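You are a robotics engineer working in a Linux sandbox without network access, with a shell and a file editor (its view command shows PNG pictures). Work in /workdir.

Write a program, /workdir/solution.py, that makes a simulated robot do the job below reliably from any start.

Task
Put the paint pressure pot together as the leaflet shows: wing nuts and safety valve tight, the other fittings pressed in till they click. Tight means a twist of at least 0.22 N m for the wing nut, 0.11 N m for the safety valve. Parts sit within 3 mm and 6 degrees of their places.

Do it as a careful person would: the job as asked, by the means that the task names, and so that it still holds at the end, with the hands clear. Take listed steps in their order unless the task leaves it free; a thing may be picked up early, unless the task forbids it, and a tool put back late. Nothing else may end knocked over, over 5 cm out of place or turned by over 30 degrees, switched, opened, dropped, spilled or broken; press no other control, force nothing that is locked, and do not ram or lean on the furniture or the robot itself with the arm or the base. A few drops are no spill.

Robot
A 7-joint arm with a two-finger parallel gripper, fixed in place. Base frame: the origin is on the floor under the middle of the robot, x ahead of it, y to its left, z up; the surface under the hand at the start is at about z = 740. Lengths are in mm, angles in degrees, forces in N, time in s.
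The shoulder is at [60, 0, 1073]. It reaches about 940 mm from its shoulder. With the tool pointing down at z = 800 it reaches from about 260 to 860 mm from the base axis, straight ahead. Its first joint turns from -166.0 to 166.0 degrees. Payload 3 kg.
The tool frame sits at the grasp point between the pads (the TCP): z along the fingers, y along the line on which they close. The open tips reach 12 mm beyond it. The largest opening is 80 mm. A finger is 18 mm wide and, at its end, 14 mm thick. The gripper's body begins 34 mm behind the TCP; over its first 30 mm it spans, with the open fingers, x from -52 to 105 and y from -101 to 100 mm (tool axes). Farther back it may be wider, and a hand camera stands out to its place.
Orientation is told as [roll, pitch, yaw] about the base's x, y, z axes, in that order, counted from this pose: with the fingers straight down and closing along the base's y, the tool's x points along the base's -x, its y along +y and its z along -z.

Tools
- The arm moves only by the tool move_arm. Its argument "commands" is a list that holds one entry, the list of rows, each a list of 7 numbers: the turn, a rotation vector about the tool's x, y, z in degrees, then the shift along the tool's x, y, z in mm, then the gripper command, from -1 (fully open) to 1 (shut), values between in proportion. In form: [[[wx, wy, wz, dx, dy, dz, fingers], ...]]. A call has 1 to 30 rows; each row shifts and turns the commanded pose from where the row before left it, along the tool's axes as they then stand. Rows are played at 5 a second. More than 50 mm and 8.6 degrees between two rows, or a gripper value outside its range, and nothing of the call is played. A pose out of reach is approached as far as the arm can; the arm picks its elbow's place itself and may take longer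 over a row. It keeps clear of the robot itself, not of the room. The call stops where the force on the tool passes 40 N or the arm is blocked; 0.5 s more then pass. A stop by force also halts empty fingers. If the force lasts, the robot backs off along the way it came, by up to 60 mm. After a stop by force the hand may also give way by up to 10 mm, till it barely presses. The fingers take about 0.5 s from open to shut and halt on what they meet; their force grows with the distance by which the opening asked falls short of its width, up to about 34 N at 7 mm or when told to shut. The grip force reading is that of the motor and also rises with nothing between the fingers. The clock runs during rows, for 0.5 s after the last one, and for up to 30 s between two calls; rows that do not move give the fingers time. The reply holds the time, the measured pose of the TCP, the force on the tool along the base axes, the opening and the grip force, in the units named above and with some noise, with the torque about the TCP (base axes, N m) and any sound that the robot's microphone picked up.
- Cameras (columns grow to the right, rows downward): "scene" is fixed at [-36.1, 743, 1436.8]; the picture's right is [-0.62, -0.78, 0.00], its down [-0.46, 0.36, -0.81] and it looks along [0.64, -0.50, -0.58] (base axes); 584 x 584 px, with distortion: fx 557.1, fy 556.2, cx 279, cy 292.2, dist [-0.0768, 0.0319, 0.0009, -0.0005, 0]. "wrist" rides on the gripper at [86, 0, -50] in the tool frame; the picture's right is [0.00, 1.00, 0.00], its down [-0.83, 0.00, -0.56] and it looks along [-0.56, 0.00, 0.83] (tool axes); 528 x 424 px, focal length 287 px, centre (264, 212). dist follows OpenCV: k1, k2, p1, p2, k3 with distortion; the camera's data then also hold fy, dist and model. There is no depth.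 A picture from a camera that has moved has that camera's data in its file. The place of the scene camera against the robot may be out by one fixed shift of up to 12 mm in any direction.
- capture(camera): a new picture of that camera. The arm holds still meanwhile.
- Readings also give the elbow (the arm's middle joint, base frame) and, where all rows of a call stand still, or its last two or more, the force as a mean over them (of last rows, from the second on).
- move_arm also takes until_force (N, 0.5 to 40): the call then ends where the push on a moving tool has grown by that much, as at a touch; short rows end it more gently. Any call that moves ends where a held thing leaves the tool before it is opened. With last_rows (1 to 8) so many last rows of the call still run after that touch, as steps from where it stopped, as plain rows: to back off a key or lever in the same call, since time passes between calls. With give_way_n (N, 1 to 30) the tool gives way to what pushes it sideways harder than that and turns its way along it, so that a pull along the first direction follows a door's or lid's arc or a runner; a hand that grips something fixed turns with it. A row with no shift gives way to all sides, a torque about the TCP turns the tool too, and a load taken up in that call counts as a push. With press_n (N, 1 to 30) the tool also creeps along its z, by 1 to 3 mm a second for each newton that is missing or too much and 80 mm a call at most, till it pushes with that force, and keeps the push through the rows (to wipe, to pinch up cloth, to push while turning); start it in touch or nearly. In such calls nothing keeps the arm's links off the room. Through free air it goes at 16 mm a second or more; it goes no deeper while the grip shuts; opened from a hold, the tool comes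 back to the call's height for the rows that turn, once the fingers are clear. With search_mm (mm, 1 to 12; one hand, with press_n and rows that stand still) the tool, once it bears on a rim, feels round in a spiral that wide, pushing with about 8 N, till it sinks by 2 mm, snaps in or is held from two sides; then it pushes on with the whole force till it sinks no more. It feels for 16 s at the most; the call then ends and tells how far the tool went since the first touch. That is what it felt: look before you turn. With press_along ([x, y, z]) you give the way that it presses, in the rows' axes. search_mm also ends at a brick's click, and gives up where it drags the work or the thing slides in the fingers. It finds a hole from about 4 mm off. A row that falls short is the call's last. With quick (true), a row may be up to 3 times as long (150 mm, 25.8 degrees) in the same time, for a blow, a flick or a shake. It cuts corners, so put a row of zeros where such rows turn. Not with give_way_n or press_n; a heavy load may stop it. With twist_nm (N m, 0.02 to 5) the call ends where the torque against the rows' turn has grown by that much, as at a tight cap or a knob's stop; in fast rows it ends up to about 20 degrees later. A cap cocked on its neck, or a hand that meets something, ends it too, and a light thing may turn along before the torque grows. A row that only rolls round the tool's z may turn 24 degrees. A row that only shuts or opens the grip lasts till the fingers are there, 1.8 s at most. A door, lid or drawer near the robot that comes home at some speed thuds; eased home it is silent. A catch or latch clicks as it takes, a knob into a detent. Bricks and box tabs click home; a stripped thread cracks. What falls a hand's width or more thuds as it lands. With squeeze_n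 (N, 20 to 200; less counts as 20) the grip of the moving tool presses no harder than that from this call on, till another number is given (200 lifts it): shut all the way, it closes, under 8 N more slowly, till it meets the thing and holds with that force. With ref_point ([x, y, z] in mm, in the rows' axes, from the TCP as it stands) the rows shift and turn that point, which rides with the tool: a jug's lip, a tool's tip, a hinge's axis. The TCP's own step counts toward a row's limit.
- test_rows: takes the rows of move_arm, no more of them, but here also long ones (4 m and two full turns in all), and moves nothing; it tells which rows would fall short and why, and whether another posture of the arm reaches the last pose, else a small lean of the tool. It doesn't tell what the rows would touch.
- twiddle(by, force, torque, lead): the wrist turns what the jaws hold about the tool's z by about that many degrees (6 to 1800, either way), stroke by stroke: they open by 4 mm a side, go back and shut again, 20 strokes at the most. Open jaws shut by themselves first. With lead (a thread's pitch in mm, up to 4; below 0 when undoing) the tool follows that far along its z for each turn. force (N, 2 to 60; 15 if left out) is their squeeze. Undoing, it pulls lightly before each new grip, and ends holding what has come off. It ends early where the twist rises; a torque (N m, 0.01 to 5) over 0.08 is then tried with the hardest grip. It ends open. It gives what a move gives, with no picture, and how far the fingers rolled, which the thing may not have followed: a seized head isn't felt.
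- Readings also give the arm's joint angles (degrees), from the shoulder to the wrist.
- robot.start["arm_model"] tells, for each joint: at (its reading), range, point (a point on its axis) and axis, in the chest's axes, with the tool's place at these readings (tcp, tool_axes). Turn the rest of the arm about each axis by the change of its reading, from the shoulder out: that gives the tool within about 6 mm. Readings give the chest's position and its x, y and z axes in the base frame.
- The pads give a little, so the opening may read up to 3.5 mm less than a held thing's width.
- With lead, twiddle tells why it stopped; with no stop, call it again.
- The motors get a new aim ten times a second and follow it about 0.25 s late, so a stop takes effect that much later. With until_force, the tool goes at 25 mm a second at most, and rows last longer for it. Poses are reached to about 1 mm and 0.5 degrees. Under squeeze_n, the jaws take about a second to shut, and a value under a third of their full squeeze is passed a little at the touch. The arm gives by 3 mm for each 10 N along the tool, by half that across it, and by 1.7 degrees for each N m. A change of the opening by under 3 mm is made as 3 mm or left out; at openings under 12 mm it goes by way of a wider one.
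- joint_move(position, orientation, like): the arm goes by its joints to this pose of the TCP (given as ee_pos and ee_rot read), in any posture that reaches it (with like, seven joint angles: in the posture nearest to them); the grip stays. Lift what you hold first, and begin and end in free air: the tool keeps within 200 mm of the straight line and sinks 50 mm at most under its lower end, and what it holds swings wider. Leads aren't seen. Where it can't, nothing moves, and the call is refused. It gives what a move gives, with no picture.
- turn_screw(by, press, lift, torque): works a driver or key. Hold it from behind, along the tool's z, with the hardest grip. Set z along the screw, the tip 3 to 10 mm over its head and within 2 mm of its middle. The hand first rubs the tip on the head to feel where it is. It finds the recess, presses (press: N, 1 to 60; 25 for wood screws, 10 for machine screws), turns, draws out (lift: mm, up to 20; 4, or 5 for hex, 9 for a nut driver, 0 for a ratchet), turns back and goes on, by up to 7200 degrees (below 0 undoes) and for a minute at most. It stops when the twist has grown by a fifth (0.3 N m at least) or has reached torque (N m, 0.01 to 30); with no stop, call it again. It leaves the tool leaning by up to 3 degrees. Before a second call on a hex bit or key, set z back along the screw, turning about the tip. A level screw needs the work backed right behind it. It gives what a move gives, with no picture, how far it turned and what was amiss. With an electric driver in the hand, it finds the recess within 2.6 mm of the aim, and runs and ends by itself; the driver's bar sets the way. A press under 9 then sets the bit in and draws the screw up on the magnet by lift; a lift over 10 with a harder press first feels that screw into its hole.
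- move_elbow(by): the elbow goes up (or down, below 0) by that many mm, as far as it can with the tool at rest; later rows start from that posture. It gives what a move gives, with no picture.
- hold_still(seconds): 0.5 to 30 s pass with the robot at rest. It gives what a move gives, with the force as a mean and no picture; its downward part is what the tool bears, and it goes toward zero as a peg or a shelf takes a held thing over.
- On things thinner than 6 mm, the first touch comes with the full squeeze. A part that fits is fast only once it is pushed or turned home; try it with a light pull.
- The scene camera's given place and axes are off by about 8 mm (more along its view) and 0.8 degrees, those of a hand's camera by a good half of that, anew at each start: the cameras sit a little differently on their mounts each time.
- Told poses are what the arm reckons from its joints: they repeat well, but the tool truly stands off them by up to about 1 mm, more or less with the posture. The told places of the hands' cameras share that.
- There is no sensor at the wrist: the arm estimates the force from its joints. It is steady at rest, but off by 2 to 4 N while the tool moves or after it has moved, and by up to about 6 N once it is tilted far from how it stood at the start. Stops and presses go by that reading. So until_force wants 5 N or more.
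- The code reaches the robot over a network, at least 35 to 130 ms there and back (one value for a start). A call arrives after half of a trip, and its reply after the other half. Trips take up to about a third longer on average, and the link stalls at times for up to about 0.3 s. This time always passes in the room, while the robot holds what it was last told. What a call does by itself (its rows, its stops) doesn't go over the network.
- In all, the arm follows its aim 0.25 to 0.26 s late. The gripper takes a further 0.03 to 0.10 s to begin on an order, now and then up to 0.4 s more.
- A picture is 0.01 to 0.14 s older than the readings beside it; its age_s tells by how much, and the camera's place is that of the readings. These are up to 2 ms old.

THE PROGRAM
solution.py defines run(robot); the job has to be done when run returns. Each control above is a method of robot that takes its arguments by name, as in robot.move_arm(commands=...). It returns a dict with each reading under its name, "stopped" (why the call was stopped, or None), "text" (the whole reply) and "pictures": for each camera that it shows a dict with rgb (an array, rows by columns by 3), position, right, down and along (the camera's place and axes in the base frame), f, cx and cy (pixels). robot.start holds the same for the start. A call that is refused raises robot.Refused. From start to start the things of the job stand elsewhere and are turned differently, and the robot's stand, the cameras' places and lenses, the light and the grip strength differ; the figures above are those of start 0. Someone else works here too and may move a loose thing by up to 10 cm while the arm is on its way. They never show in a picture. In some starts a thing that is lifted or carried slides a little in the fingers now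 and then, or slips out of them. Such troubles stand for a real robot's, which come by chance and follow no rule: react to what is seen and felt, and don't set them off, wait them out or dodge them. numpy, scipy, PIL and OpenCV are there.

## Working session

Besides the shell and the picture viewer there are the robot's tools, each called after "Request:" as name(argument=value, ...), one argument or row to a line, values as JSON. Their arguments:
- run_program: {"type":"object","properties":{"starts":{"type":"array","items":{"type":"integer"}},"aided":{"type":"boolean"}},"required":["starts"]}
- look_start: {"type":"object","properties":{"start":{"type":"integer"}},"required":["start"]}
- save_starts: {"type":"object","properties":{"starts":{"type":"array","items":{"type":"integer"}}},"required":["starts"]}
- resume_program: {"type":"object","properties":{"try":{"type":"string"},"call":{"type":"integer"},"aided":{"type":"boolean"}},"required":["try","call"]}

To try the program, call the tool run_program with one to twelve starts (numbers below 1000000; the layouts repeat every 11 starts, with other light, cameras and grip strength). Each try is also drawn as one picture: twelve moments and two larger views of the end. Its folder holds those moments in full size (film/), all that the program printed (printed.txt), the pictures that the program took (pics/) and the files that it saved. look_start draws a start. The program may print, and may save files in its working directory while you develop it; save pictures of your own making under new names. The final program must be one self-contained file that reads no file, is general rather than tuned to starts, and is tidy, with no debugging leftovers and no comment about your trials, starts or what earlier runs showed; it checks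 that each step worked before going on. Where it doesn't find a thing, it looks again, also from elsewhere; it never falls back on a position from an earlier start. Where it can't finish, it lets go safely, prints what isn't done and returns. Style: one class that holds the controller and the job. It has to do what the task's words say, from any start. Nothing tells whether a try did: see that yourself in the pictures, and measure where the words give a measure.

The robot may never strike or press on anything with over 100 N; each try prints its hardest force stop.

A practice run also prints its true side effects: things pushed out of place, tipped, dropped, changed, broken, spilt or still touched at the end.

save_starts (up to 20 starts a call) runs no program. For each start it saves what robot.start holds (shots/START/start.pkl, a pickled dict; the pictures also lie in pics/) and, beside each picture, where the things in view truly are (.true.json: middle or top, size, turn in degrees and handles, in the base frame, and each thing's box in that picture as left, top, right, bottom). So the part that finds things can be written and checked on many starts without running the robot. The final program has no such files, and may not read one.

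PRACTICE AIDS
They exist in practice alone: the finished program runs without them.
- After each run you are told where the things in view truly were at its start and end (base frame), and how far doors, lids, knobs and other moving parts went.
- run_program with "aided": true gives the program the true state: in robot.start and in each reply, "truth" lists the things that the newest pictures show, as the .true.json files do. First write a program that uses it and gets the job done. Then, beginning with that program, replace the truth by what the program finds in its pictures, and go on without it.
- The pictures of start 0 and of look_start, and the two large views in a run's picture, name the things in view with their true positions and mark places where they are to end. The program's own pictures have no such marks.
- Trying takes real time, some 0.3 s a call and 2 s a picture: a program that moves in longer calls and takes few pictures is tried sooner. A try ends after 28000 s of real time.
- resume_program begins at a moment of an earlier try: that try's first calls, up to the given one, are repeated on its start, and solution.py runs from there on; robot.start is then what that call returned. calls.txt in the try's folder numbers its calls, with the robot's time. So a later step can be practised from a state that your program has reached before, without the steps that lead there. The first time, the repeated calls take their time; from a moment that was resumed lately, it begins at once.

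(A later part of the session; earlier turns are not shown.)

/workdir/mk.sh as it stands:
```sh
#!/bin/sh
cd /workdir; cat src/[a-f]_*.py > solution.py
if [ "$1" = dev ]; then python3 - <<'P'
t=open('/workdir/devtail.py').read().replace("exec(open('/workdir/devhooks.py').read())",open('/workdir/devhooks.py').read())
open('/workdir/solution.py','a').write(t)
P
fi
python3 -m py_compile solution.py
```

```bash
cd /workdir && ./mk.sh && grep -n -i -E "truth|debug|pickle|open\(|devhook" solution.py; awk 'length>120' solution.py | wc -l; wc -l solution.py; python3 -c "import ast;ast.parse(open('solution.py').read());print('ok')"; cp solution.py sol_v3.py; diff sol_v2.py sol_v3.py
```

```text
0
1541 solution.py
ok
304c304
< NUT_PINCHES = [(0, 17), (0, 14), (0, 21), (0, 9), (0, 4), (0, -4), *product((-22, -15, 15, 22), (4, 12, 20))]
---
> NUT_PINCHES = [(0, 17), (0, 14), (0, 21), (0, 9), (0, 4), (0, -4), *product((-22, -15, 15, 22), (4, 12, 16, 20))]
896a897,899
>         """The pose with the fingers down over a point, or as near as the arm's length and the side wall allow."""
>         if self.board is not None:
>             point = point + self.board[:3, 1] * max(0, -420 - place(inverse(self.board), point)[1])
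1096,1097c1099
<         A ring that has caught on the pot's lip is taken a little higher, on its raised side. A nut that stands too
<         near something is taken by its wings and set down elsewhere.
---
>         A ring that has caught on the pot's lip is taken a little higher, on its raised side.
1101,1105c1103
<         for yaw, lean in product(range(0, 360, 15), range(-28, 29, 4)):
<             if nut and yaw % 180:
<                 for cost, height in ((120, 18),) if yaw % 90 else ((80, 18), (90, 26)):
<                     yield cost + abs(lean), pose @ frame(yaw=yaw) @ pointing(z=height, lean=lean), 52, "lay"
<                 continue
---
>         for yaw, lean in product(range(0, 360, 180 if nut else 15), range(-28, 29, 4)):
1109a1108,1119
>         if nut:
>             yield from self.wing_grips(pose)
> 
>     def wing_grips(self, pose):
>         """Ways to take a nut that stands too near something, by both wings or by one, and set it down elsewhere."""
>         for yaw, lean, height in product(range(0, 360, 15), (0, 10, -10, 20, -20, 28, -28, 40, 50), (18, 26)):
>             skew, cost = abs(wrapped(yaw, 180)), abs(lean) + height
>             spots = [(0, 0, 60 if skew in (0, 90) else 100, 52)]
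>             spots += [(0, aside, 110, 52) for aside in (6, -6) if skew == 90]
>             spots += [(across, 0, 100 + skew / 2, 20 + skew / 3) for across in (18, -18) if skew <= 60]
>             for across, aside, extra, width in spots:
>                 yield cost + extra, pose @ pointing(across, aside, height, yaw, lean), width, "lay"
1165a1176,1179
>     def hover(self, part, grip):
>         self.width = grip.width
>         self.travel(self.drawn_in(grip.tool @ frame(z=-100 if is_large(part.kind) else -60)))
> 
1168c1182
<         for _ in range(8):
---
>         for looks in range(8):
1172c1186
<             planned = self.plan_grip(part)
---
>             planned, thought = self.plan_grip(part), part.pose
1176,1177c1190
<                 self.width = planned.width
<                 self.travel(self.drawn_in(planned.tool @ frame(z=-100 if is_large(part.kind) else -60)))
---
>                 self.hover(part, planned)
1184a1198,1200
>                 if looks > 1 and apart(thought, part.pose) < 2:
>                     self.hover(part, grip)
>                     return grip
1198c1214
<         if abs(self.opening - part.width) > 3 if grip.then == "fit" else self.opening < 5:
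---
>         if abs(self.opening - part.width) > 3 if grip.then == "fit" else self.opening < 1.5:
```

```bash
cd /workdir && sed -n 1,420p solution.py
```

```text
"""Assembles the paint pressure pot in the order of its leaflet.

Things are found by fitting their known shapes to the edges in the hand camera's pictures.
Poses are 4 x 4 matrices in the robot's base frame; lengths are in mm, angles in degrees.
"""
from contextlib import suppress
from functools import lru_cache
from itertools import combinations, product
from types import SimpleNamespace as Record

import cv2
import numpy as np
from scipy.spatial.transform import Rotation

# ---------------------------------------------------------------- poses

UP = np.array([0.0, 0.0, 1.0])
FINGERS_DOWN = np.diag([-1.0, 1.0, -1.0, 1.0])
inverse = np.linalg.inv
norm = np.linalg.norm


def frame(x=0.0, y=0.0, z=0.0, yaw=0.0, pitch=0.0, roll=0.0):
    pose = np.eye(4)
    pose[:3, :3] = Rotation.from_euler("xyz", [roll, pitch, yaw], degrees=True).as_matrix()
    pose[:3, 3] = x, y, z
    return pose


def place(pose, points):
    return np.asarray(points, float) @ pose[:3, :3].T + pose[:3, 3]


def shifted(pose, by):
    pose = pose.copy()
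    pose[:3, 3] += by
    return pose


def turned(pose, rotation_vector, about=None):
    """The pose turned by a rotation vector (base axes) about a point, by default its origin."""
    about = pose[:3, 3] if about is None else np.asarray(about, float)
    turn = np.eye(4)
    turn[:3, :3] = Rotation.from_rotvec(rotation_vector, degrees=True).as_matrix()
    turn[:3, 3] = about - turn[:3, :3] @ about
    return turn @ pose


def turn_of(matrix):
    return Rotation.from_matrix(matrix[:3, :3]).as_rotvec(degrees=True)


def swing(start, end):
    """The shortest rotation vector that takes one direction to another."""
    axis = np.cross(start, end)
    return axis / max(norm(axis), 1e-9) * np.degrees(np.arctan2(norm(axis), np.dot(start, end)))


def tilt(pose):
    return float(np.degrees(np.arccos(np.clip(pose[2, 2], -1, 1))))


def heading(vector):
    return float(np.degrees(np.arctan2(vector[1], vector[0])))


def apart(a, b):
    return float(norm(a[:3, 3] - b[:3, 3]))


def wrapped(angle, period=360.0):
    return (angle + period / 2) % period - period / 2


def raised_to(pose, z):
    return shifted(pose, UP * (z - pose[2, 3]))


def levelled(pose):
    return turned(pose, swing(pose[:3, 2], UP))


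def mean_pose(poses):
    mean = shifted(np.eye(4), np.mean([pose[:3, 3] for pose in poses], 0))
    mean[:3, :3] = Rotation.from_matrix([pose[:3, :3] for pose in poses]).mean().as_matrix()
    return mean


# ---------------------------------------------------------------- shapes


def ring(radius, count):
    angle = np.arange(count) * 2 * np.pi / count
    return radius * np.stack([np.cos(angle), np.sin(angle)], 1)


def at_height(outline, z):
    return np.column_stack([outline, np.full(len(outline), float(z))])


def line_points(starts, ends, spacing):
    """Points at about that spacing along straight lines, with their tangents."""
    lengths = norm(ends - starts, axis=1)
    counts = np.round(lengths / spacing).astype(int)
    line = np.repeat(np.arange(len(counts)), counts)
    share = (np.arange(len(line)) - (np.cumsum(counts) - counts)[line] + 0.5) / counts[line]
    run = (ends - starts)[line]
    return starts[line] + share[:, None] * run, run / lengths[line, None]


def make_solid(skin, smooth=False, **form):
    middle = (skin.min(0) + skin.max(0)) / 2
    return Record(skin=skin, middle=middle, size=norm(skin - middle, axis=1).max(), smooth=smooth, **form)


def cylinder(radius, z0, z1, at=(0, 0), bore=0.0, top=None, smooth=False):
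    """A round solid along z. With top, its radius runs to that value. Of a smooth one only the outline shows."""
    radii = radius, radius if top is None else top
    skin = [at_height(ring(r, 8 + int(1.5 * r)) + at, z)
            for r, z in np.linspace((radii[0], z0), (radii[1], z1), 2 + int((z1 - z0) / 12))]
    return make_solid(np.vstack(skin), smooth, round=True, radii=radii, z=(z0, z1), at=np.array(at, float), bore=bore)


def prism(outline, z0, z1, axes=(0, 1, 2)):
    """A convex outline drawn out from z0 to z1. axes tells which column is x, y and z."""
    low, high = (at_height(np.array(outline, float), z)[:, list(axes)] for z in (z0, z1))
    onward = np.roll(low, -1, 0)
    normals = np.vstack([np.cross(onward - low, high - low), high[:2] - low[:2]])
    anchors = np.vstack([low, low[0], high[0]])
    normals *= (np.sign(((anchors - (low + high).mean(0) / 2) * normals).sum(1)) / norm(normals, axis=1))[:, None]
    starts, ends = np.vstack([low, high, low]), np.vstack([onward, np.roll(high, -1, 0), high])
    return make_solid(np.vstack([low, high, line_points(starts, ends, 5)[0]]), round=False, normals=normals,
                      offsets=(normals * anchors).sum(1), starts=starts, ends=ends)


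def box(x0, x1, y0, y1, z0, z1):
    return prism([(x0, y0), (x1, y0), (x1, y1), (x0, y1)], z0, z1)


def hexagon(radius, z0, z1, at=(0, 0)):
    return prism(ring(radius, 6) + at, z0, z1)


def solid_edges(solid, eye, spacing):
    """Points and tangents along a solid's edges and along its outline as seen from the eye."""
    if not solid.round:
        return [line_points(solid.starts, solid.ends, spacing)]
    found = []
    for radius, z in [*zip(solid.radii, solid.z), *((solid.bore, z) for z in solid.z if solid.bore)]:
        unit = ring(1.0, max(6, int(2 * np.pi * radius / spacing)))
        found.append((at_height(radius * unit + solid.at, z), at_height(unit[:, ::-1] * (-1, 1), 0)))
    to_eye = eye[:2] - solid.at
    slope = (solid.radii[1] - solid.radii[0]) / (solid.z[1] - solid.z[0])
    cosine = (solid.radii[0] + slope * (eye[2] - solid.z[0])) / max(norm(to_eye), 1e-6)
    if abs(cosine) < 1:
        angle = np.arctan2(to_eye[1], to_eye[0]) + np.arccos(cosine) * np.array([-1, 1])
        unit = np.stack([np.cos(angle), np.sin(angle)], 1)
        found.append(line_points(*(at_height(r * unit + solid.at, z) for r, z in zip(solid.radii, solid.z)), spacing))
    return found


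def within_radius(start, run, radius, growth):
    """The stretch of each ray (start + t * run) that lies within radius + t * growth of the z axis."""
    a = (run[:, :2] ** 2).sum(1) - growth ** 2
    b = (start[:, :2] * run[:, :2]).sum(1) - radius * growth
    a = np.where(np.abs(a) < 1e-9, 1e-9, a)
    root = np.sqrt(np.maximum(b * b - a * ((start[:, :2] ** 2).sum(1) - radius ** 2), 0))
    first, last = (-b - root) / a, (-b + root) / a
    steep = a < 0
    return (np.where(steep & (growth < 0), -np.inf, first), np.where(steep & (growth > 0), np.inf, last))


def hidden(solids, points, eye, skin=0.2):
    """Which points have one of the solids between them and the eye."""
    run = eye - points
    run[np.abs(run) < 1e-9] = 1e-9
    blocked = np.zeros(len(points), bool)
    for solid in solids:
        if solid.round:
            start = points - (*solid.at, 0)
            ends = (np.array([solid.z[0] + skin, solid.z[1] - skin]) - start[:, 2:]) / run[:, 2:]
            slope = (solid.radii[1] - solid.radii[0]) / (solid.z[1] - solid.z[0])
            radius = solid.radii[0] - skin + slope * (start[:, 2] - solid.z[0])
            first, last = within_radius(start, run, radius, slope * run[:, 2])
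            first, last = np.maximum(first, ends.min(1)).clip(min=0), np.minimum(last, ends.max(1)).clip(max=1)
            inside = first < last
            if solid.bore:
                opens, closes = within_radius(start, run, solid.bore + skin, np.zeros(len(run)))
                inside &= (first < opens) | (last > closes)
        else:
            rate = run @ solid.normals.T + 1e-12
            reach = (solid.offsets - skin - points @ solid.normals.T) / rate
            inside = np.where(rate < 0, reach, 0).max(1).clip(min=0) < np.where(rate > 0, reach, 1).min(1).clip(max=1)
        blocked |= inside
    return blocked


def outside(solid, points):
    """How far at least each point lies outside a solid."""
    if not solid.round:
        return (points @ solid.normals.T - solid.offsets).max(1)
    radius, z = norm(points[:, :2] - solid.at, axis=1), points[:, 2]
    inner = solid.bore - radius if solid.bore else z - np.inf
    return np.max([radius - max(solid.radii), inner, solid.z[0] - z, z - solid.z[1]], axis=0)


def touches(bodies, others, margin):
    """Whether any of the bodies, given as (shape, pose), comes within the margin of one of the others."""
    for (shape, pose), (other, other_pose) in product(bodies, others):
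        there = inverse(other_pose) @ pose
        middles, sizes = place(there, [solid.middle for solid in shape]), np.array([solid.size for solid in shape])
        for obstacle in other:
            for index in np.flatnonzero(outside(obstacle, middles) - sizes < margin):
                if (outside(obstacle, place(there, shape[index].skin)).min() < margin
                        or outside(shape[index], place(inverse(there), obstacle.skin)).min() < margin):
                    return True
    return False


def skin_of(shape):
    return np.vstack([solid.skin for solid in shape])


# ---------------------------------------------------------------- the parts, each from its base up

STUDS = [(-58.7, 58.7), (58.7, -58.7), (-58.7, -58.7), (58.7, 58.7)]
WING = np.array([(8.3, 2.4), (17.2, 6.9), (21.2, 15.2), (19.6, 22.1), (13, 22.2), (8.3, 13.2)])

SHAPES = {
    "pot": [cylinder(62.8, 0, 133, bore=59.8), cylinder(95, 125, 130, bore=62.6), cylinder(62, 0, 5),
            *(cylinder(3.9, 130, 157, at) for at in STUDS)],
    "liner": [cylinder(56.4, 0, 122.3, bore=53.2)],
    "gasket": [cylinder(75.9, 0, 5, bore=64.5)],
    "lid": [cylinder(95.2, 0, 5.8), cylinder(14, 6, 35.6, bore=5.9), cylinder(10.8, 6, 23.4, (0, -50), bore=5),
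            cylinder(11.6, 6, 17.6, (0, 45.8), bore=5.2), hexagon(10.4, 6, 18.3, (-50, 0)),
            cylinder(4.8, 18.2, 18.3, (-50, 0)), *(cylinder(4.2, 5.7, 5.8, at) for at in STUDS)],
    "nut": [cylinder(8.4, 0, 12.4, bore=4.1), *(prism(WING * (side, 1), -1.8, 1.8, (0, 2, 1)) for side in (1, -1))],
    "valve": [hexagon(12.4, 11, 24.8), cylinder(5, 2, 11), cylinder(7.8, 24.8, 39.6), cylinder(3, 39.6, 44.8),
              cylinder(5.8, 44.8, 47.8)],
    "tube": [cylinder(10.8, 134.7, 150.6), cylinder(4.7, 0, 134.7), cylinder(6.1, 150.6, 163.8),
             cylinder(6.5, 163.8, 171, top=5.4)],
    "gauge": [cylinder(20.8, 24.4, 41.7), cylinder(5, 0, 24.4), cylinder(18.2, 42.2, 42.3)],
    "regulator": [cylinder(18.1, 17.5, 39.8, smooth=True), cylinder(15.2, 14, 17.5, top=18.1, smooth=True),
                  cylinder(18.1, 39.8, 44.4, top=15, smooth=True), cylinder(15, 30, 50), cylinder(5.2, 0, 14),
                  cylinder(5, 50, 59.2), cylinder(5, 59.2, 62.2, top=3)],
    "knob": [cylinder(15.5, 0, 20.8), cylinder(15.2, 20.8, 23.3, top=11.5, smooth=True),
             cylinder(11.5, 23.3, 24.9, top=4, smooth=True)],
}


def handling(width, grip, seat, on="lid", spare=20.0, wall=0.0, entry=12.0, stop=0.0):
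    """How a part is taken and where it goes.

    The jaws come with spare room (below 0: they spread inside it) and hold it at the opening width, at the height
    grip over its base, and on its wall if that radius is given. Its seat is told from the base of the part that it
    goes on. It first meets that part entry above its seat, and is let go stop above it.
    """
    return Record(width=width, grip=grip, seat=seat, on=on, spare=spare, wall=wall, entry=entry, stop=stop,
                  shut=0.0 if spare > 0 else 80.0)


LEAFLET = [("liner", handling(77.5, 121, (0, 0, 5), "pot", spare=-24, entry=128, stop=1)),
           ("gasket", handling(11, 13, (0, 0, 130), "pot", wall=70.2, entry=3, stop=2.6)),
           ("lid", handling(28, 26, (0, 0, 135), "pot", spare=14, entry=22)),
           *(("nut", handling(16.5, 16, (*stud, 141), "pot", entry=16, stop=8)) for stud in STUDS),
           ("valve", handling(22.5, 25.4, (-50, 0, 8), entry=10.5, stop=5)),
           ("tube", handling(21.5, 151, (0, 45.8, -117), entry=134.5)),
           ("gauge", handling(41, 36, (0, -50, 10), entry=13)),
           ("regulator", handling(35.5, 35, (0, 0, 21.7), entry=14)),
           ("knob", handling(31, 18, (0, 0, 50.8), "regulator"))]
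PUSH_FITS = ("tube", "gauge", "regulator", "knob")

# The jaws work at height over the seat, between the openings shut and open. They fit at phase from the part's x axis
# and again every period degrees, and turn by lag before the part follows. It goes down in about travel degrees.
# A stroke ends at the twist stop (N m); the twist that is enough is twice the one asked for.
SCREWS = {
    "nut": Record(height=20.5, shut=20, open=52, phase=0, period=180, lag=37, travel=2200, stop=0.55, enough=0.44),
    "valve": Record(height=27, shut=0, open=34, phase=30, period=60, lag=0, travel=1150, stop=0.35, enough=0.22),
}

# The board that the kit lies on and what stands round it, from the middle of the pot's foot.
BOARD_HEIGHT = 752.0
BOARD = [box(-215, 145, -450, 450, -12, 0), box(-175, -125, -195, -145, 0, 60), box(-175, -125, -395, -202, 0, 20)]
STANDS = [*(box(-40, 120, y - 5, y + 5, 0, 12) for y in (-235, -165)),
          *(box(-45, 75, y - 5, y + 5, 0, 12) for y in (190, 290)),
          *(cylinder(3.3, 0, 13, (-170, y)) for y in (180, 250, 320, 390)),
          box(-80, 80, -15, 15, 0, 13), box(-15, 15, -80, 80, 0, 13)]
ROOM = [box(-255, 595, -600, 600, -40, -12), box(-255, 595, -620, -600, -12, 600), box(175, 400, -50, 560, -12, 260)]
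BENCH = [*BOARD, *SHAPES["pot"], cylinder(95, 12, 18, (15, 240)), cylinder(76.3, 12, 17, (40, -200), 64.2)]
UNDER_FLANGE = [cylinder(107, 0, 125, bore=63)]
ELBOW_ROOM = [cylinder(40, 4, 45), cylinder(112, 45, 150)]
HOLDERS = {"gasket": (40, -200, 12), "lid": (15, 240, 12), "valve": (-150, -370, 9), "tube": (-150, -170, 0),
           "gauge": (-150, -305, 6), "regulator": (-150, -235, 6)}

# The ways in which a part can lie: how far it is tipped over, and how far rolled about its own axis.
LYING = {"nut": [(90, 0), (90, -25), (90, 25), (124, 0)], "valve": [(94, 0), (94, 30)],
         "tube": [(87.4, 0)], "gauge": [(90, 0), (58, 0)], "regulator": [(90, 0)], "knob": [(90, 0)],
         "gasket": [(over, 0) for over in (15, 30, 45, 60, 72, 84)]}

# How far the parts that aren't round may spin in the fingers.
SPINS = {"lid": 9, "nut": 21}

# Where a lying nut can be pinched: across its axis and along it.
NUT_PINCHES = [(0, 17), (0, 14), (0, 21), (0, 9), (0, 4), (0, -4), *product((-22, -15, 15, 22), (4, 12, 16, 20))]

# Colours: the black and red parts show little green; two others have the middle of their brass at these heights.
MOST_GREEN = {"gasket": 0.45, "regulator": 0.42, "knob": 0.65}
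BRASS = {"valve": 23, "tube": 149}


def middle_of(kind):
    skin = skin_of(SHAPES[kind])
    return (skin.min(0) + skin.max(0)) / 2


def is_large(kind):
    return SHAPES[kind][0].size > 50


def standing(part):
    return tilt(part.pose) < 45 or is_large(part.kind)


def sits_right(kind, off):
    """Whether a part that shows at this pose, told from its seat, is home. Large parts are measured more finely."""
    if is_large(kind):
        return norm(off[:2, 3]) < 2.5 and off[2, 3] + 70 * np.sin(np.radians(tilt(off))) < 1.8
    return norm(off[:2, 3]) < 3 and off[2, 3] < 2.5 and tilt(off) < 6


def resting_poses(kind, lying):
    """The poses in which a part stands, or lies, on level ground, with its middle over the origin."""
    yaws = {"nut": range(0, 180, 15), "lid": range(0, 360, 10), "valve": (0, 20, 40)}.get(kind, (0,))
    turns = [frame(yaw=yaw) for yaw in yaws]
    if kind == "knob":
        turns += [frame(yaw=yaw, roll=25) for yaw in range(0, 360, 60)]
    if lying:
        turns = [frame(yaw=yaw, roll=over) @ frame(yaw=roll)
                 for yaw in range(0, 360, 5 if kind == "tube" else 15) for over, roll in LYING[kind]]
    poses = [shifted(turn, (*-place(turn, middle_of(kind))[:2], -place(turn, skin_of(SHAPES[kind]))[:, 2].min()))
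             for turn in turns]
    return poses + [shifted(pose, UP * 12) for pose in poses if kind in ("gasket", "lid")]


def ground_under(board, points):
    """The height of what lies under each point: the closed pot, a holder, the board or the table; else NaN."""
    flat = place(inverse(board), points) * (1, 1, 0)
    floors = [cylinder(95, 0, 141), *BOARD[::-1], ROOM[0]]
    over = [outside(solid, flat + UP * solid.middle[2]) <= 0 for solid in floors]
    return board[2, 3] + np.select(over, [solid.skin[:, 2].max() for solid in floors], np.nan)


# ---------------------------------------------------------------- the hand, in the tool's axes

FINGERTIP = 12.3
REACH = 708.0
UPPER_ARM, FOREARM, FOREARM_CRANK = 326.6, 392.8, 12.1
PALM = [prism([(-24, -31), (24, -31), (35, -100), (-35, -100)], -105, 105, (0, 2, 1)),
        box(-56, 110, -22, 22, -95, -52), box(70, 110, -22, 22, -52, -41), cylinder(50, -210, -100)]
WRIST = [cylinder(68, -68, 68)]


@lru_cache(maxsize=None)
def fingers(width, short=0.0):
    pad = np.array([(0, FINGERTIP - short), (13.5, FINGERTIP - short), (15, -9), (0, -9)])
    shank = np.array([(0, -9), (15, -9), (28, -36), (8, -36)])
    return [prism((outline + (width / 2, 0)) * (side, 1), -10, 10, (2, 0, 1))
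            for outline in (pad, shank) for side in (1, -1)]


def pointing(x=0.0, y=0.0, z=0.0, yaw=0.0, lean=0.0):
    """A tool pose with the fingers down; a positive lean about the closing axis lifts the camera."""
    return frame(x, y, z, yaw, lean) @ FINGERS_DOWN


def lifted(part, tool):
    """Where the tool goes first with a part: straight up if it stands, maybe in a holder; else back the way it came."""
    return shifted(tool, UP * 20) if standing(part) else tool @ frame(z=-36)


# ---------------------------------------------------------------- pictures


def make_view(picture):
    """A picture with its edges. Its screens are (shape, pose) pairs that always stand in its way."""
    rgb, focal = picture["rgb"], picture["f"]
    if picture.get("dist") is not None:
        lens = np.array([[focal, 0, picture["cx"]], [0, picture.get("fy", focal), picture["cy"]], [0, 0, 1]])
        ideal = lens.copy()
        ideal[1, 1] = focal
        rgb = cv2.undistort(rgb, lens, np.array(picture["dist"], float), None, ideal)
    pose = np.eye(4)
    left, _, right = np.linalg.svd(np.array([picture[axis] for axis in ("right", "down", "along")]).T)
    pose[:3, :3], pose[:3, 3] = left @ right, picture["position"]
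    tone = cv2.GaussianBlur(np.sqrt(rgb.astype(np.float32) + 4), (0, 0), 0.8)
    dx, dy = cv2.Sobel(tone, cv2.CV_32F, 1, 0) / 8, cv2.Sobel(tone, cv2.CV_32F, 0, 1) / 8
    grain = float(np.median(np.sqrt((dx ** 2 + dy ** 2).sum(2))))
    return Record(rgb=rgb, focal=focal, centre=np.array([picture["cx"], picture["cy"]]) - 0.5,
                  size=np.array(rgb.shape[1::-1]), pose=pose, dx=dx, dy=dy,
                  faint=max(0.12, 2.5 * grain), screens=[], maps={})


def project(view, points):
    local = (points - view.pose[:3, 3]) @ view.pose[:3, :3]
    depth = np.maximum(local[..., 2:], 1.0)
    return view.focal * local[..., :2] / depth + view.centre, depth[..., 0]


def in_picture(view, pixels, border=3):
    return ((pixels > border) & (pixels < view.size - 1 - border)).all(-1)


def in_sight(view, points, others=()):
    seen = in_picture(view, project(view, points)[0])
    for shape, pose in [*view.screens, *others]:
        back = inverse(pose)
        seen[seen] = ~hidden(shape, place(back, points[seen]), place(back, view.pose[:3, 3]))
    return seen
```

```bash
cd /workdir && sed -n 420,860p solution.py
```

```text
def contour(view, shape, pose, others=(), gap=4.0):
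    """The edge points of a shape that show in a view, about gap pixels apart.

    Gives the points, their normals in the picture, and the share that nothing else hides.
    """
    eye = place(inverse(pose), view.pose[:3, 3])
    spacing = gap * norm(eye - shape[0].middle) / view.focal
    edges = [(points, tangents, points + solid.smooth * (points - eye))
             for solid in shape for points, tangents in solid_edges(solid, eye, spacing)]
    points, tangents, probes = (np.vstack(column) for column in zip(*edges))
    front = ~hidden(shape, probes, eye)
    points, tangents = place(pose, points[front]), tangents[front] @ pose[:3, :3].T
    seen = in_sight(view, points, others)
    points, tangents = points[seen], tangents[seen]
    run = (project(view, points + 0.1 * tangents)[0] - project(view, points)[0]) * 10 * spacing / gap
    length = norm(run, axis=1)
    long = length > 0.25
    return points[long], (run[:, ::-1] * (1, -1))[long] / length[long, None], seen.mean() if len(seen) else 0.0


def nearest_edges(view, pixels, normals, span):
    """How far along its normal each pixel's best edge lies, within span, and how clear it is (0 to 1)."""
    steps = np.arange(-span - 0.5, span + 0.6, 0.5)
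    spots = (pixels[:, None] + steps[:, None] * normals[:, None]).astype(np.float32)
    dx, dy = (cv2.remap(d, spots[..., 0], spots[..., 1], cv2.INTER_CUBIC) for d in (view.dx, view.dy))
    nx, ny = normals.T[:, :, None, None]
    across, along = norm(dx * nx + dy * ny, axis=2), norm(dx * ny - dy * nx, axis=2)
    before, middle, after = across[:, :-2], across[:, 1:-1], across[:, 2:]
    strength = np.maximum(across - 1.5 * along, 0)[:, 1:-1] * ((middle >= before) & (middle > after))
    clear = strength ** 2 / (strength ** 2 + view.faint ** 2)
    merit = strength / (strength + 3 * view.faint) * np.exp(-0.5 * (steps[1:-1] / span) ** 2)
    best = np.arange(len(pixels)), merit.argmax(1)
    between = 0.25 * (before - after)[best] / np.minimum((before + after - 2 * middle)[best], -1e-6)
    return steps[1:-1][best[1]] + between.clip(-0.25, 0.25), clear[best]


def edge_equations(view, shape, pose, others, span):
    """Weighted equations that pull a shape's edges onto the picture's: points, slopes and misses."""
    points, normals, _ = contour(view, shape, pose, others, gap=3.0)
    if len(points) < 5:
        return np.zeros((0, 3)), np.zeros((0, 3)), np.zeros(0), np.zeros(0)
    pixels, depth = project(view, points)
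    miss, clear = nearest_edges(view, pixels, normals, span)
    slope = np.column_stack([view.focal * normals, -(normals * (pixels - view.centre)).sum(1)]) / depth[:, None]
    return points, slope @ view.pose[:3, :3].T, miss, clear


def motion_rows(points, slope, about):
    """How the edges move in the picture as a body shifts (mm) and turns (degrees) about a point."""
    return np.hstack([slope, np.radians(np.cross(points - about, slope))])


def robust_step(rows, miss, clear, span, doubt, drift):
    """The change of the unknowns that best meets the edges, held back by doubt about their drift."""
    step = np.zeros(rows.shape[1])
    stiffness = 1 / np.asarray(doubt, float) ** 2
    for scale in (span, span / 2, span / 4):
        weight = clear / (1 + ((miss - rows @ step) / max(scale, 0.35)) ** 2) / max(1.0, span / 2) ** 2
        step = np.linalg.solve(rows.T @ (rows * weight[:, None]) + np.diag(stiffness),
                               rows.T @ (weight * miss) - stiffness * drift)
    return step


def fit(views, shape, pose, doubt, others=(), spans=(5, 3, 2, 1.5, 1.5), axes=None):
    """The pose near the given one at which the shape best meets the views' edges.

    doubt tells how far the pose may be out: along each of the axes, then about each of them. These are given as a
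    pose; by default they are the base's axes, drawn through the shape's middle.
    """
    axes = frame(*place(pose, shape[0].middle)) if axes is None else axes
    drift, pivot, axes = np.zeros(6), axes[:3, 3], np.kron(np.eye(2), axes[:3, :3])
    for span in spans:
        points, slope, miss, clear = (np.concatenate(column) for column in
                                      zip(*(edge_equations(view, shape, pose, others, span) for view in views)))
        step = robust_step(motion_rows(points, slope, pivot) @ axes, miss, clear, span, doubt, drift)
        pose, drift = shifted(turned(pose, (axes @ step)[3:], pivot), (axes @ step)[:3]), drift + step
    return pose


def fit_mount(views, shape, poses):
    """How the camera sits on the hand, from the poses at which one upright thing showed in several views.

    Gives the camera's pose in the tool's axes and the thing's pose; the views are corrected.
    """
    pose = levelled(raised_to(mean_pose(poses), BOARD_HEIGHT))
    mount = mean_pose([inverse(view.tool) @ pose @ inverse(seen) @ view.pose for view, seen in zip(views, poses)])
    for span in (4, 3, 2, 1.5, 1.5):
        equations = []
        for view in views:
            view.pose = view.tool @ mount
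            points, slope, miss, clear = edge_equations(view, shape, pose, (), span)
            camera = -motion_rows(points, slope, view.pose[:3, 3]) @ np.kron(np.eye(2), view.pose[:3, :3])
            equations.append((np.hstack([camera, motion_rows(points, slope, pose[:3, 3])[:, (0, 1, 5)]]), miss, clear))
        step = robust_step(*(np.concatenate(column) for column in zip(*equations)), span, [10] * 9, np.zeros(9))
        mount = mount @ shifted(turned(np.eye(4), step[3:6]), step[:3])
        pose = shifted(turned(pose, UP * step[8]), (*step[6:8], 0))
    for view in views:
        view.pose = view.tool @ mount
    return mount, pose


def support(view, shape, pose, others=()):
    """The share of a shape's visible edges that the picture bears out, and the share that is visible."""
    points, normals, visible = contour(view, shape, pose, others, gap=2.0)
    if len(points) < 12:
        return 0.0, 0.0
    miss, clear = nearest_edges(view, project(view, points)[0], normals, 1.5)
    return float((clear * np.exp(-0.5 * (miss / 0.9) ** 2)).mean()), visible


def edge_maps(view, slack):
    """For eight edge directions, how well each pixel lies on such an edge, within slack pixels."""
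    if slack not in view.maps:
        xx, xy, yy = (view.dx ** 2).sum(2), (view.dx * view.dy).sum(2), (view.dy ** 2).sum(2)
        power, direction = np.hypot(xx - yy, 2 * xy), np.arctan2(2 * xy, xx - yy)
        clear = power / (power + (2 * view.faint) ** 2)
        disc = cv2.getStructuringElement(cv2.MORPH_ELLIPSE, (2 * slack - 1,) * 2)
        maps = np.array([cv2.GaussianBlur(cv2.dilate(
            clear * np.maximum(np.cos(direction - k * np.pi / 4), 0).astype(np.float32) ** 2, disc), (0, 0), slack / 2)
            for k in range(8)])
        view.maps[slack] = maps - 0.6 * maps.mean(0)
    return view.maps[slack]


def slide(view, shape, pose, shifts, others=(), slack=2, gap=5.0):
    """Tries a pose at each of the shifts; gives the best match and that pose."""
    points, normals, visible = contour(view, shape, pose, others, gap)
    if len(points) < 10 or visible < 0.25:
        return -1.0, pose
    keep = slice(None, None, 1 + len(points) // 150)
    direction = np.round(np.arctan2(normals[keep, 1], normals[keep, 0]) * 8 / np.pi).astype(int) % 8
    pixels = np.round(project(view, points[keep] + shifts[:, None])[0]).astype(int).clip(0, view.size - 1)
    match = edge_maps(view, slack)[direction, pixels[..., 1], pixels[..., 0]].mean(1)
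    return float(match.max()), shifted(pose, shifts[match.argmax()])


def grid(reach, step):
    line = np.arange(-int(reach / step), int(reach / step) + 1) * step
    return at_height(np.stack(np.meshgrid(line, line), -1).reshape(-1, 2), 0)


def credit(views, shape, pose, others):
    """How well the views that show a shape bear it out, from 0 to 1; the nearer ones count more."""
    scores, visible = np.array([support(view, shape, pose, others) for view in views]).T
    weights = visible ** 2 / np.array([apart(view.pose, pose) for view in views]) ** 2
    return float(scores @ weights / weights.sum()) if visible.max() > 0.3 else 0.0


def without(view, others):
    """A copy of a view with the edges of known things wiped out."""
    keep = np.ones(view.dx.shape[:2], np.uint8)
    for shape, pose in others:
        for pixel in project(view, contour(view, shape, pose, others, gap=2.0)[0])[0]:
            cv2.circle(keep, pixel.round().astype(int).tolist(), 2, 0, -1)
    return Record(**{**vars(view), "dx": view.dx * keep[..., None], "dy": view.dy * keep[..., None], "maps": {}})


def busy_ranges(view, points, size, others):
    """How far from the camera each point is; infinite where it is hidden or nothing shows round it."""
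    pixels, depth = project(view, points)
    shown = in_sight(view, points, others) & in_picture(view, pixels, 12)
    if shown.any():
        window = int(2 * size * view.focal / np.median(depth[shown])) + 1
        busy = cv2.blur(edge_maps(view, 3).max(0), (window, window)) * window
        shown[shown] = busy[tuple(pixels[shown].astype(int).T[::-1])] > 3
    return np.where(shown, norm(points - view.pose[:3, 3], axis=1), np.inf)


def blueness(view):
    """How much blue each pixel shows for its green, as a share of what wood does."""
    if "blue" not in view.maps:
        _, green, blue = cv2.GaussianBlur(view.rgb.astype(np.float32) + 6, (0, 0), 1.2).transpose(2, 0, 1)
        view.maps["blue"] = blue / green / np.percentile(blue / green, 10)
    return view.maps["blue"]


def colour_credit(view, kind, pose):
    """By how much the colour of a part's body speaks for it or against it."""
    body = SHAPES[kind][0]
    pixels = project(view, place(pose, body.middle + 0.92 * (body.skin - body.middle)))[0]
    pixels = tuple(pixels.round().astype(int).clip(0, view.size - 1).T[::-1])
    if kind in BRASS:
        return 1.25 if np.median(blueness(view)[pixels]) < 0.8 else 0.5
    green = view.rgb[..., 1]
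    return 1.0 if np.median(green[pixels]) < MOST_GREEN.get(kind, 9) * np.percentile(green, 80) else 0.5


def best_of(found, count=None):
    return sorted(found, key=lambda pair: -pair[0])[:count]


def distinct(spots, gap):
    kept = []
    for spot in spots:
        if all(norm(spot - other) > gap for other in kept):
            kept.append(spot)
    return kept


def resting_matches(views, kind, poses, board, centre, reach, others):
    """Rough matches, as (match, pose), of a part that rests in one of the poses within reach of a point."""
    shape, middle = SHAPES[kind], place(poses[0], middle_of(kind))
    size = norm(skin_of(shape) - middle_of(kind), axis=1).max()
    step = (6 if size > 50 else 3.3) * np.clip(min(norm(view.pose[:3, 3] - centre) for view in views) / 300, 0.6, 1)
    spots = grid(reach, step) + centre
    spots[:, 2] = ground_under(board, spots)
    spots = spots[np.isfinite(spots[:, 2]) & (place(inverse(board), spots)[:, 0] < 200)]
    ranges = np.array([busy_ranges(view, spots + middle, size, others) for view in views])
    shown = np.isfinite(ranges.min(0))
    tiles = np.column_stack([ranges.argmin(0), spots[:, :2] // (16 * step)]).astype(int)[shown]
    matches = []
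    for tile in np.unique(tiles, axis=0):
        group = spots[shown][(tiles == tile).all(1)]
        spot = group[norm(group - group.mean(0), axis=1).argmin()]
        matches += best_of((slide(views[tile[0]], shape, shifted(pose, spot), group - spot, slack=3)
                            for pose in poses), 2)
    return matches


def brass_spots(views):
    """The points in space at which two views show a patch of brass, which has far less blue than wood."""
    rays, spots = [], []
    for view in views:
        _, _, patches, middles = cv2.connectedComponentsWithStats((blueness(view) < 0.65).astype(np.uint8))
        ways = at_height((middles[1:][patches[1:, cv2.CC_STAT_AREA] > 40] - view.centre) / view.focal, 1)
        rays += [(view.pose[:3, 3], way) for way in ways @ view.pose[:3, :3].T]
    for (eye, way), (other_eye, other_way) in combinations(rays, 2):
        depths = np.linalg.lstsq(np.column_stack([way, -other_way]), other_eye - eye, rcond=None)[0]
        ends = np.array([eye + depths[0] * way, other_eye + depths[1] * other_way])
        if depths.min() > 60 and norm(ends[0] - ends[1]) < 8 and -15 < ends[0, 2] - BOARD_HEIGHT < 250:
            spots.append(ends.mean(0))
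    return distinct(spots, 6)


def tumbled_matches(views, kind, spots, others):
    """Rough matches of a part, however it leans, with its brass head or else its middle at one of the spots."""
    anchor, step, reach = (UP * BRASS[kind], 6, 4) if kind in BRASS else (middle_of(kind), 18, 8)
    turns = [frame(yaw=yaw, roll=over) @ frame(yaw=spin) @ frame(*-anchor) for over in range(0, 181, step)
             for yaw in np.linspace(0, 360, 1 + int(360 / step * np.sin(np.radians(over))), endpoint=False)
             for spin in range(0, 180, 30 if kind == "nut" else 180)]
    matches = []
    for spot in spots:
        seeing = [(view, grid(reach, 2) @ view.pose[:3, :3].T) for view in views
                  if in_sight(view, spot[None], others)[0]]
        if seeing and not touches([([cylinder(0.1, 0, 0.1)], frame(*spot))], others, 2):
            poses = [shifted(turn, spot) for turn in turns if spot[2] + turn[2, 3] > BOARD_HEIGHT - 20]
            tries = [[slide(view, SHAPES[kind], pose, shifts, slack=3) for view, shifts in seeing] for pose in poses]
            tries = best_of(((np.mean([match for match, _ in row]), row) for row in tries), 4)
            matches += [(match, mean_pose([pose for _, pose in row])) for match, row in tries]
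    return matches


def refine(views, kind, pose, others):
    """Fits a part from a rough match. Gives (credit, pose)."""
    shape = SHAPES[kind]
    near = [view for view in views if contour(view, shape, pose, others)[2] > 0.3] or views
    pose = fit(near, shape, pose, (5, 5, 2, 4, 4, 10), others, spans=(6, 4, 3))
    pose = fit(near, shape, pose, (5, 5, 5, 10, 10, 10), others, spans=(4, 3, 2, 1.5, 1.5))
    visible = max(contour(view, shape, pose, others)[2] for view in near)
    colour = max(colour_credit(view, kind, pose) for view in near)
    return credit(near, shape, pose, others) * min(1, visible / 0.8) * colour, pose


def find_bench(view, shoulder):
    """The board's pose from a wide view of the room, or None if the board doesn't show."""
    tries = []
    for spot in grid(900, 210) + (*shoulder[:2], BOARD_HEIGHT):
        if 350 < norm((spot - shoulder)[:2]) < 1000 and in_picture(view, project(view, spot)[0]):
            for yaw in heading(spot - shoulder) + np.arange(-72, 73, 4):
                tries.append(slide(view, BENCH, frame(*spot, yaw), grid(100, 10), slack=4, gap=12))
    fits = [fit([view], BENCH, pose, (15, 15, 15, 1, 1, 3), spans=(10, 8, 5, 3, 2, 2))
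            for _, pose in best_of(tries, 8)]
    scores = [support(view, BENCH, pose)[0] for pose in fits]
    if not fits or max(scores) < 0.4:
        return None
    pose = fits[int(np.argmax(scores))]
    return frame(*pose[:2, 3], BOARD_HEIGHT, heading(pose[:3, 0]))


# ---------------------------------------------------------------- the controller and the job


class PotAssembly:
    """Drives the arm and puts the pot together. A step that goes wrong raises RuntimeError and is tried anew."""

    def __init__(self, robot):
        self.robot = robot
        self.clicked = False
        self.note(robot.start)
        self.shoulder = np.add(robot.start["chest position"], robot.start["arm_model"]["point"][0])
        self.camera = inverse(self.tool) @ make_view(robot.start["pictures"]["wrist"]).pose
        self.width = 80.0
        self.board = None
        self.surveys = 0
        self.failed_grips = []
        self.pot = Record(kind="pot", pose=None)
        self.parts = [Record(kind=kind, pose=None, last_seen=None, hints=[], bare_spots=[], placed=False, done=False,
                             turned=0.0, **vars(how)) for kind, how in LEAFLET]
        self.held = self.hold = None

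    # ------------------------------------------------------------ moving

    def note(self, reply):
        self.reply = reply
        self.opening = reply["opening"]
        self.clicked |= any(sound in str(reply.get("heard")) for sound in ("snap", "click"))
        self.tool = frame(*reply["ee_pos"], *reply["ee_rot"][::-1]) @ FINGERS_DOWN

    def rows(self, poses):
        steps = [inverse(start) @ end for start, end in zip([self.tool, *poses], poses)]
        return [[float(value) for value in (*turn_of(step), *step[:3, 3], 1 - self.width / 40)] for step in steps]

    def play(self, poses, **options):
        """Goes through the poses, one to a row. Tells whether it got to the end."""
        for first in range(0, len(poses), 29):
            self.note(self.robot.move_arm(commands=[self.rows(poses[first:first + 29])], **options))
            if self.held and abs(self.opening - self.held.shut) < 0.9:
                lost, self.held = self.held, None
                lost.pose, lost.last_seen = None, place(self.tool @ self.hold, middle_of(lost.kind))
                raise RuntimeError(f"the {lost.kind} slipped out of the fingers")
            if self.reply["stopped"]:
                return False
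        return True

    def roll(self, angle, pace=23.0, **options):
        """Sets the fingers, then turns the tool about its own axis: clockwise from above for a positive angle."""
        count, grip = 1 + int(abs(angle) / pace), 1 - self.width / 40
        rows = [[0, 0, float(step), 0, 0, 0, grip] for step in [0] + [angle / count] * count]
        self.note(self.robot.move_arm(commands=[rows], **options))

    def azimuth(self, pose):
        return heading(pose[:3, 3] - self.shoulder)

    def posture(self, pose):
        """A tool pose as its place, its lean (a rotation vector) and the wrist's turn from straight ahead."""
        lean = swing(-UP, pose[:3, 2])
        twist = heading(-turned(pose, -lean)[:3, 0]) - self.azimuth(pose)
        return np.array([*pose[:3, 3], *lean, wrapped(twist - 45) + 45])

    def pose_of(self, posture):
        yaw = posture[6] + heading(posture[:3] - self.shoulder)
        return turned(pointing(*posture[:3], yaw), posture[3:6])

    def line(self, start, end, pace=40.0):
        """The rows' poses of a straight move, with the wrist turning the way that its range allows."""
        first, last = self.posture(start), self.posture(end)
        turn = norm(last[3:6] - first[3:6]) + abs(last[6] - first[6])
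        turn += 1.4 * abs(wrapped(self.azimuth(end) - self.azimuth(start)))
        count = 1 + int(max(apart(start, end) / pace, turn / 8))
        return [self.pose_of(posture) for posture in np.linspace(first, last, count + 1)[1:]]

    def wrist(self, pose):
        back = place(pose, (0, 0, -207))
        inward = place(inverse(pose), self.shoulder)[:2]
        return shifted(pose, back - pose[:3, 3] + pose[:3, :2] @ (88 * inward / norm(inward)))

    def in_reach(self, pose, least_bend=3.0):
        """Whether the arm is long enough for a pose, and the wrist need neither turn too far nor bend backwards."""
        arm = self.wrist(pose)[:3, 3] - self.shoulder
        span, posture = norm(arm), self.posture(pose)
        if span > REACH or abs(posture[6] - 45) > 152 or norm(posture[3:6]) > 58:
            return False
        slope = np.arccos((span ** 2 + FOREARM ** 2 - UPPER_ARM ** 2) / (2 * span * FOREARM)) - np.arcsin(arm[2] / span)
        forearm = frame(yaw=heading(arm), pitch=np.degrees(slope) + FOREARM_CRANK)
        return -pose[:3, 2] @ forearm[:3, 2] > np.sin(np.radians(least_bend))

    def drawn_in(self, pose):
        """The pose, moved towards the robot as far as the arm's length asks."""
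        while norm(self.wrist(pose)[:3, 3] - self.shoulder) > REACH:
            pose = shifted(pose, -5 * frame(yaw=self.azimuth(pose))[:3, 0])
        return pose

    def bodies(self, *left_out):
        """The (shape, pose) of everything on the bench, but for what is held or left out."""
        things = [thing for thing in (self.pot, *self.parts)
                  if thing.pose is not None and not any(thing is other for other in (self.held, *left_out))]
        return [(BOARD + STANDS + ROOM, self.board), *((SHAPES[thing.kind], thing.pose) for thing in things)]

    def hand(self, pose, width, short=0.0):
        wrist = self.wrist(pose)
        to_elbow = self.shoulder + 300 * UP - wrist[:3, 3]
        forearm = shifted(wrist, 110 * to_elbow / norm(to_elbow))
        return [(fingers(round(width), short) + PALM, pose), (WRIST, wrist), (WRIST, forearm)]

    def has_room(self, pose, width, margin, *left_out):
        """Whether the hand fits there with that margin all round; only the fingertips may come nearer."""
        return not touches(self.hand(pose, width, margin), self.bodies(*left_out), margin)

    def load(self, pose):
        return [(SHAPES[self.held.kind], pose @ self.hold)] if self.held else []

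    def move(self, *goals, pace=40.0):
        """Straight moves through free air."""
        poses = [pose for start, end in zip([self.tool, *goals], goals) for pose in self.line(start, end, pace)]
        if not self.play(poses + poses[-1:]):
            raise RuntimeError(f"the arm was stopped: {self.reply['stopped']}")
        if apart(self.tool, goals[-1]) > 8:
            raise RuntimeError("the arm fell short")

    def unwind(self):
        """Where the elbow has wandered to the side, swings the arm back to its plain posture, high over the bench."""
        if abs(self.reply["joint angles"][2]) > 60:
            azimuth = self.azimuth(self.pot.pose)
            home = self.overhead(place(frame(*self.shoulder, azimuth), (520, 0, 0)), 1150, 45)
            self.play(self.line(self.tool, self.drawn_in(raised_to(self.tool, 1150))))
            self.note(self.robot.joint_move(position=home[:3, 3].tolist(), orientation=[0, 0, azimuth + 45],
                                            like=[azimuth, -5, 0, 115, 0, 70, -45]))

    def settle(self, goal, pace=40.0):
        """Moves to a pose in free air and takes out what the joints' friction leaves, at the foot of what is held."""
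        foot = self.hold if self.held else np.eye(4)
        for _ in range(4):
            if apart(self.tool @ foot, goal @ foot) < 0.7 and norm(turn_of(inverse(self.tool) @ goal)) < 0.8:
                break
            self.move(goal, pace=pace)

    def clear(self, pose):
        """Whether the hand, with what it holds, passes there well clear of everything."""
        return not touches(self.hand(pose, self.opening) + self.load(pose), self.bodies(), 15)

    def way_out(self, pose):
        """The way, from a pose on, by which the hand and its load get out from under the pot's flange; or none."""
        def meets(tool, others, margin):
            return touches(self.hand(tool, self.opening, margin) + self.load(tool), others, margin)

        way, outward = [pose], heading(pose[:3, 3] - self.pot.pose[:3, 3])
        steps = [6 * UP, *(frame(yaw=outward + aside, pitch=-rise)[:3, 0] * 6
                           for aside in (0, 40, -40, 70, -70) for rise in (45, 0))]
        while way and meets(way[-1], [(UNDER_FLANGE, self.pot.pose)], 0):
            way = next(([*way, shifted(way[-1], step)] for margin in (5, 2, 0) for step in steps
                        if not meets(shifted(way[-1], step), self.bodies(), margin)), [])
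        return way

    def travel(self, goal):
        """Goes up, across and down to a pose, high enough to pass over all that is on the way."""
        self.play(self.way_out(self.tool)[1:], until_force=15)
        self.unwind()
        way_in = self.way_out(goal)[::-1] or [goal]
        for height in np.arange(min(max(self.tool[2, 3], way_in[0][2, 3]), 1190), 1200, 20):
            up, over = (self.drawn_in(raised_to(pose, height)) for pose in (self.tool, way_in[0]))
```

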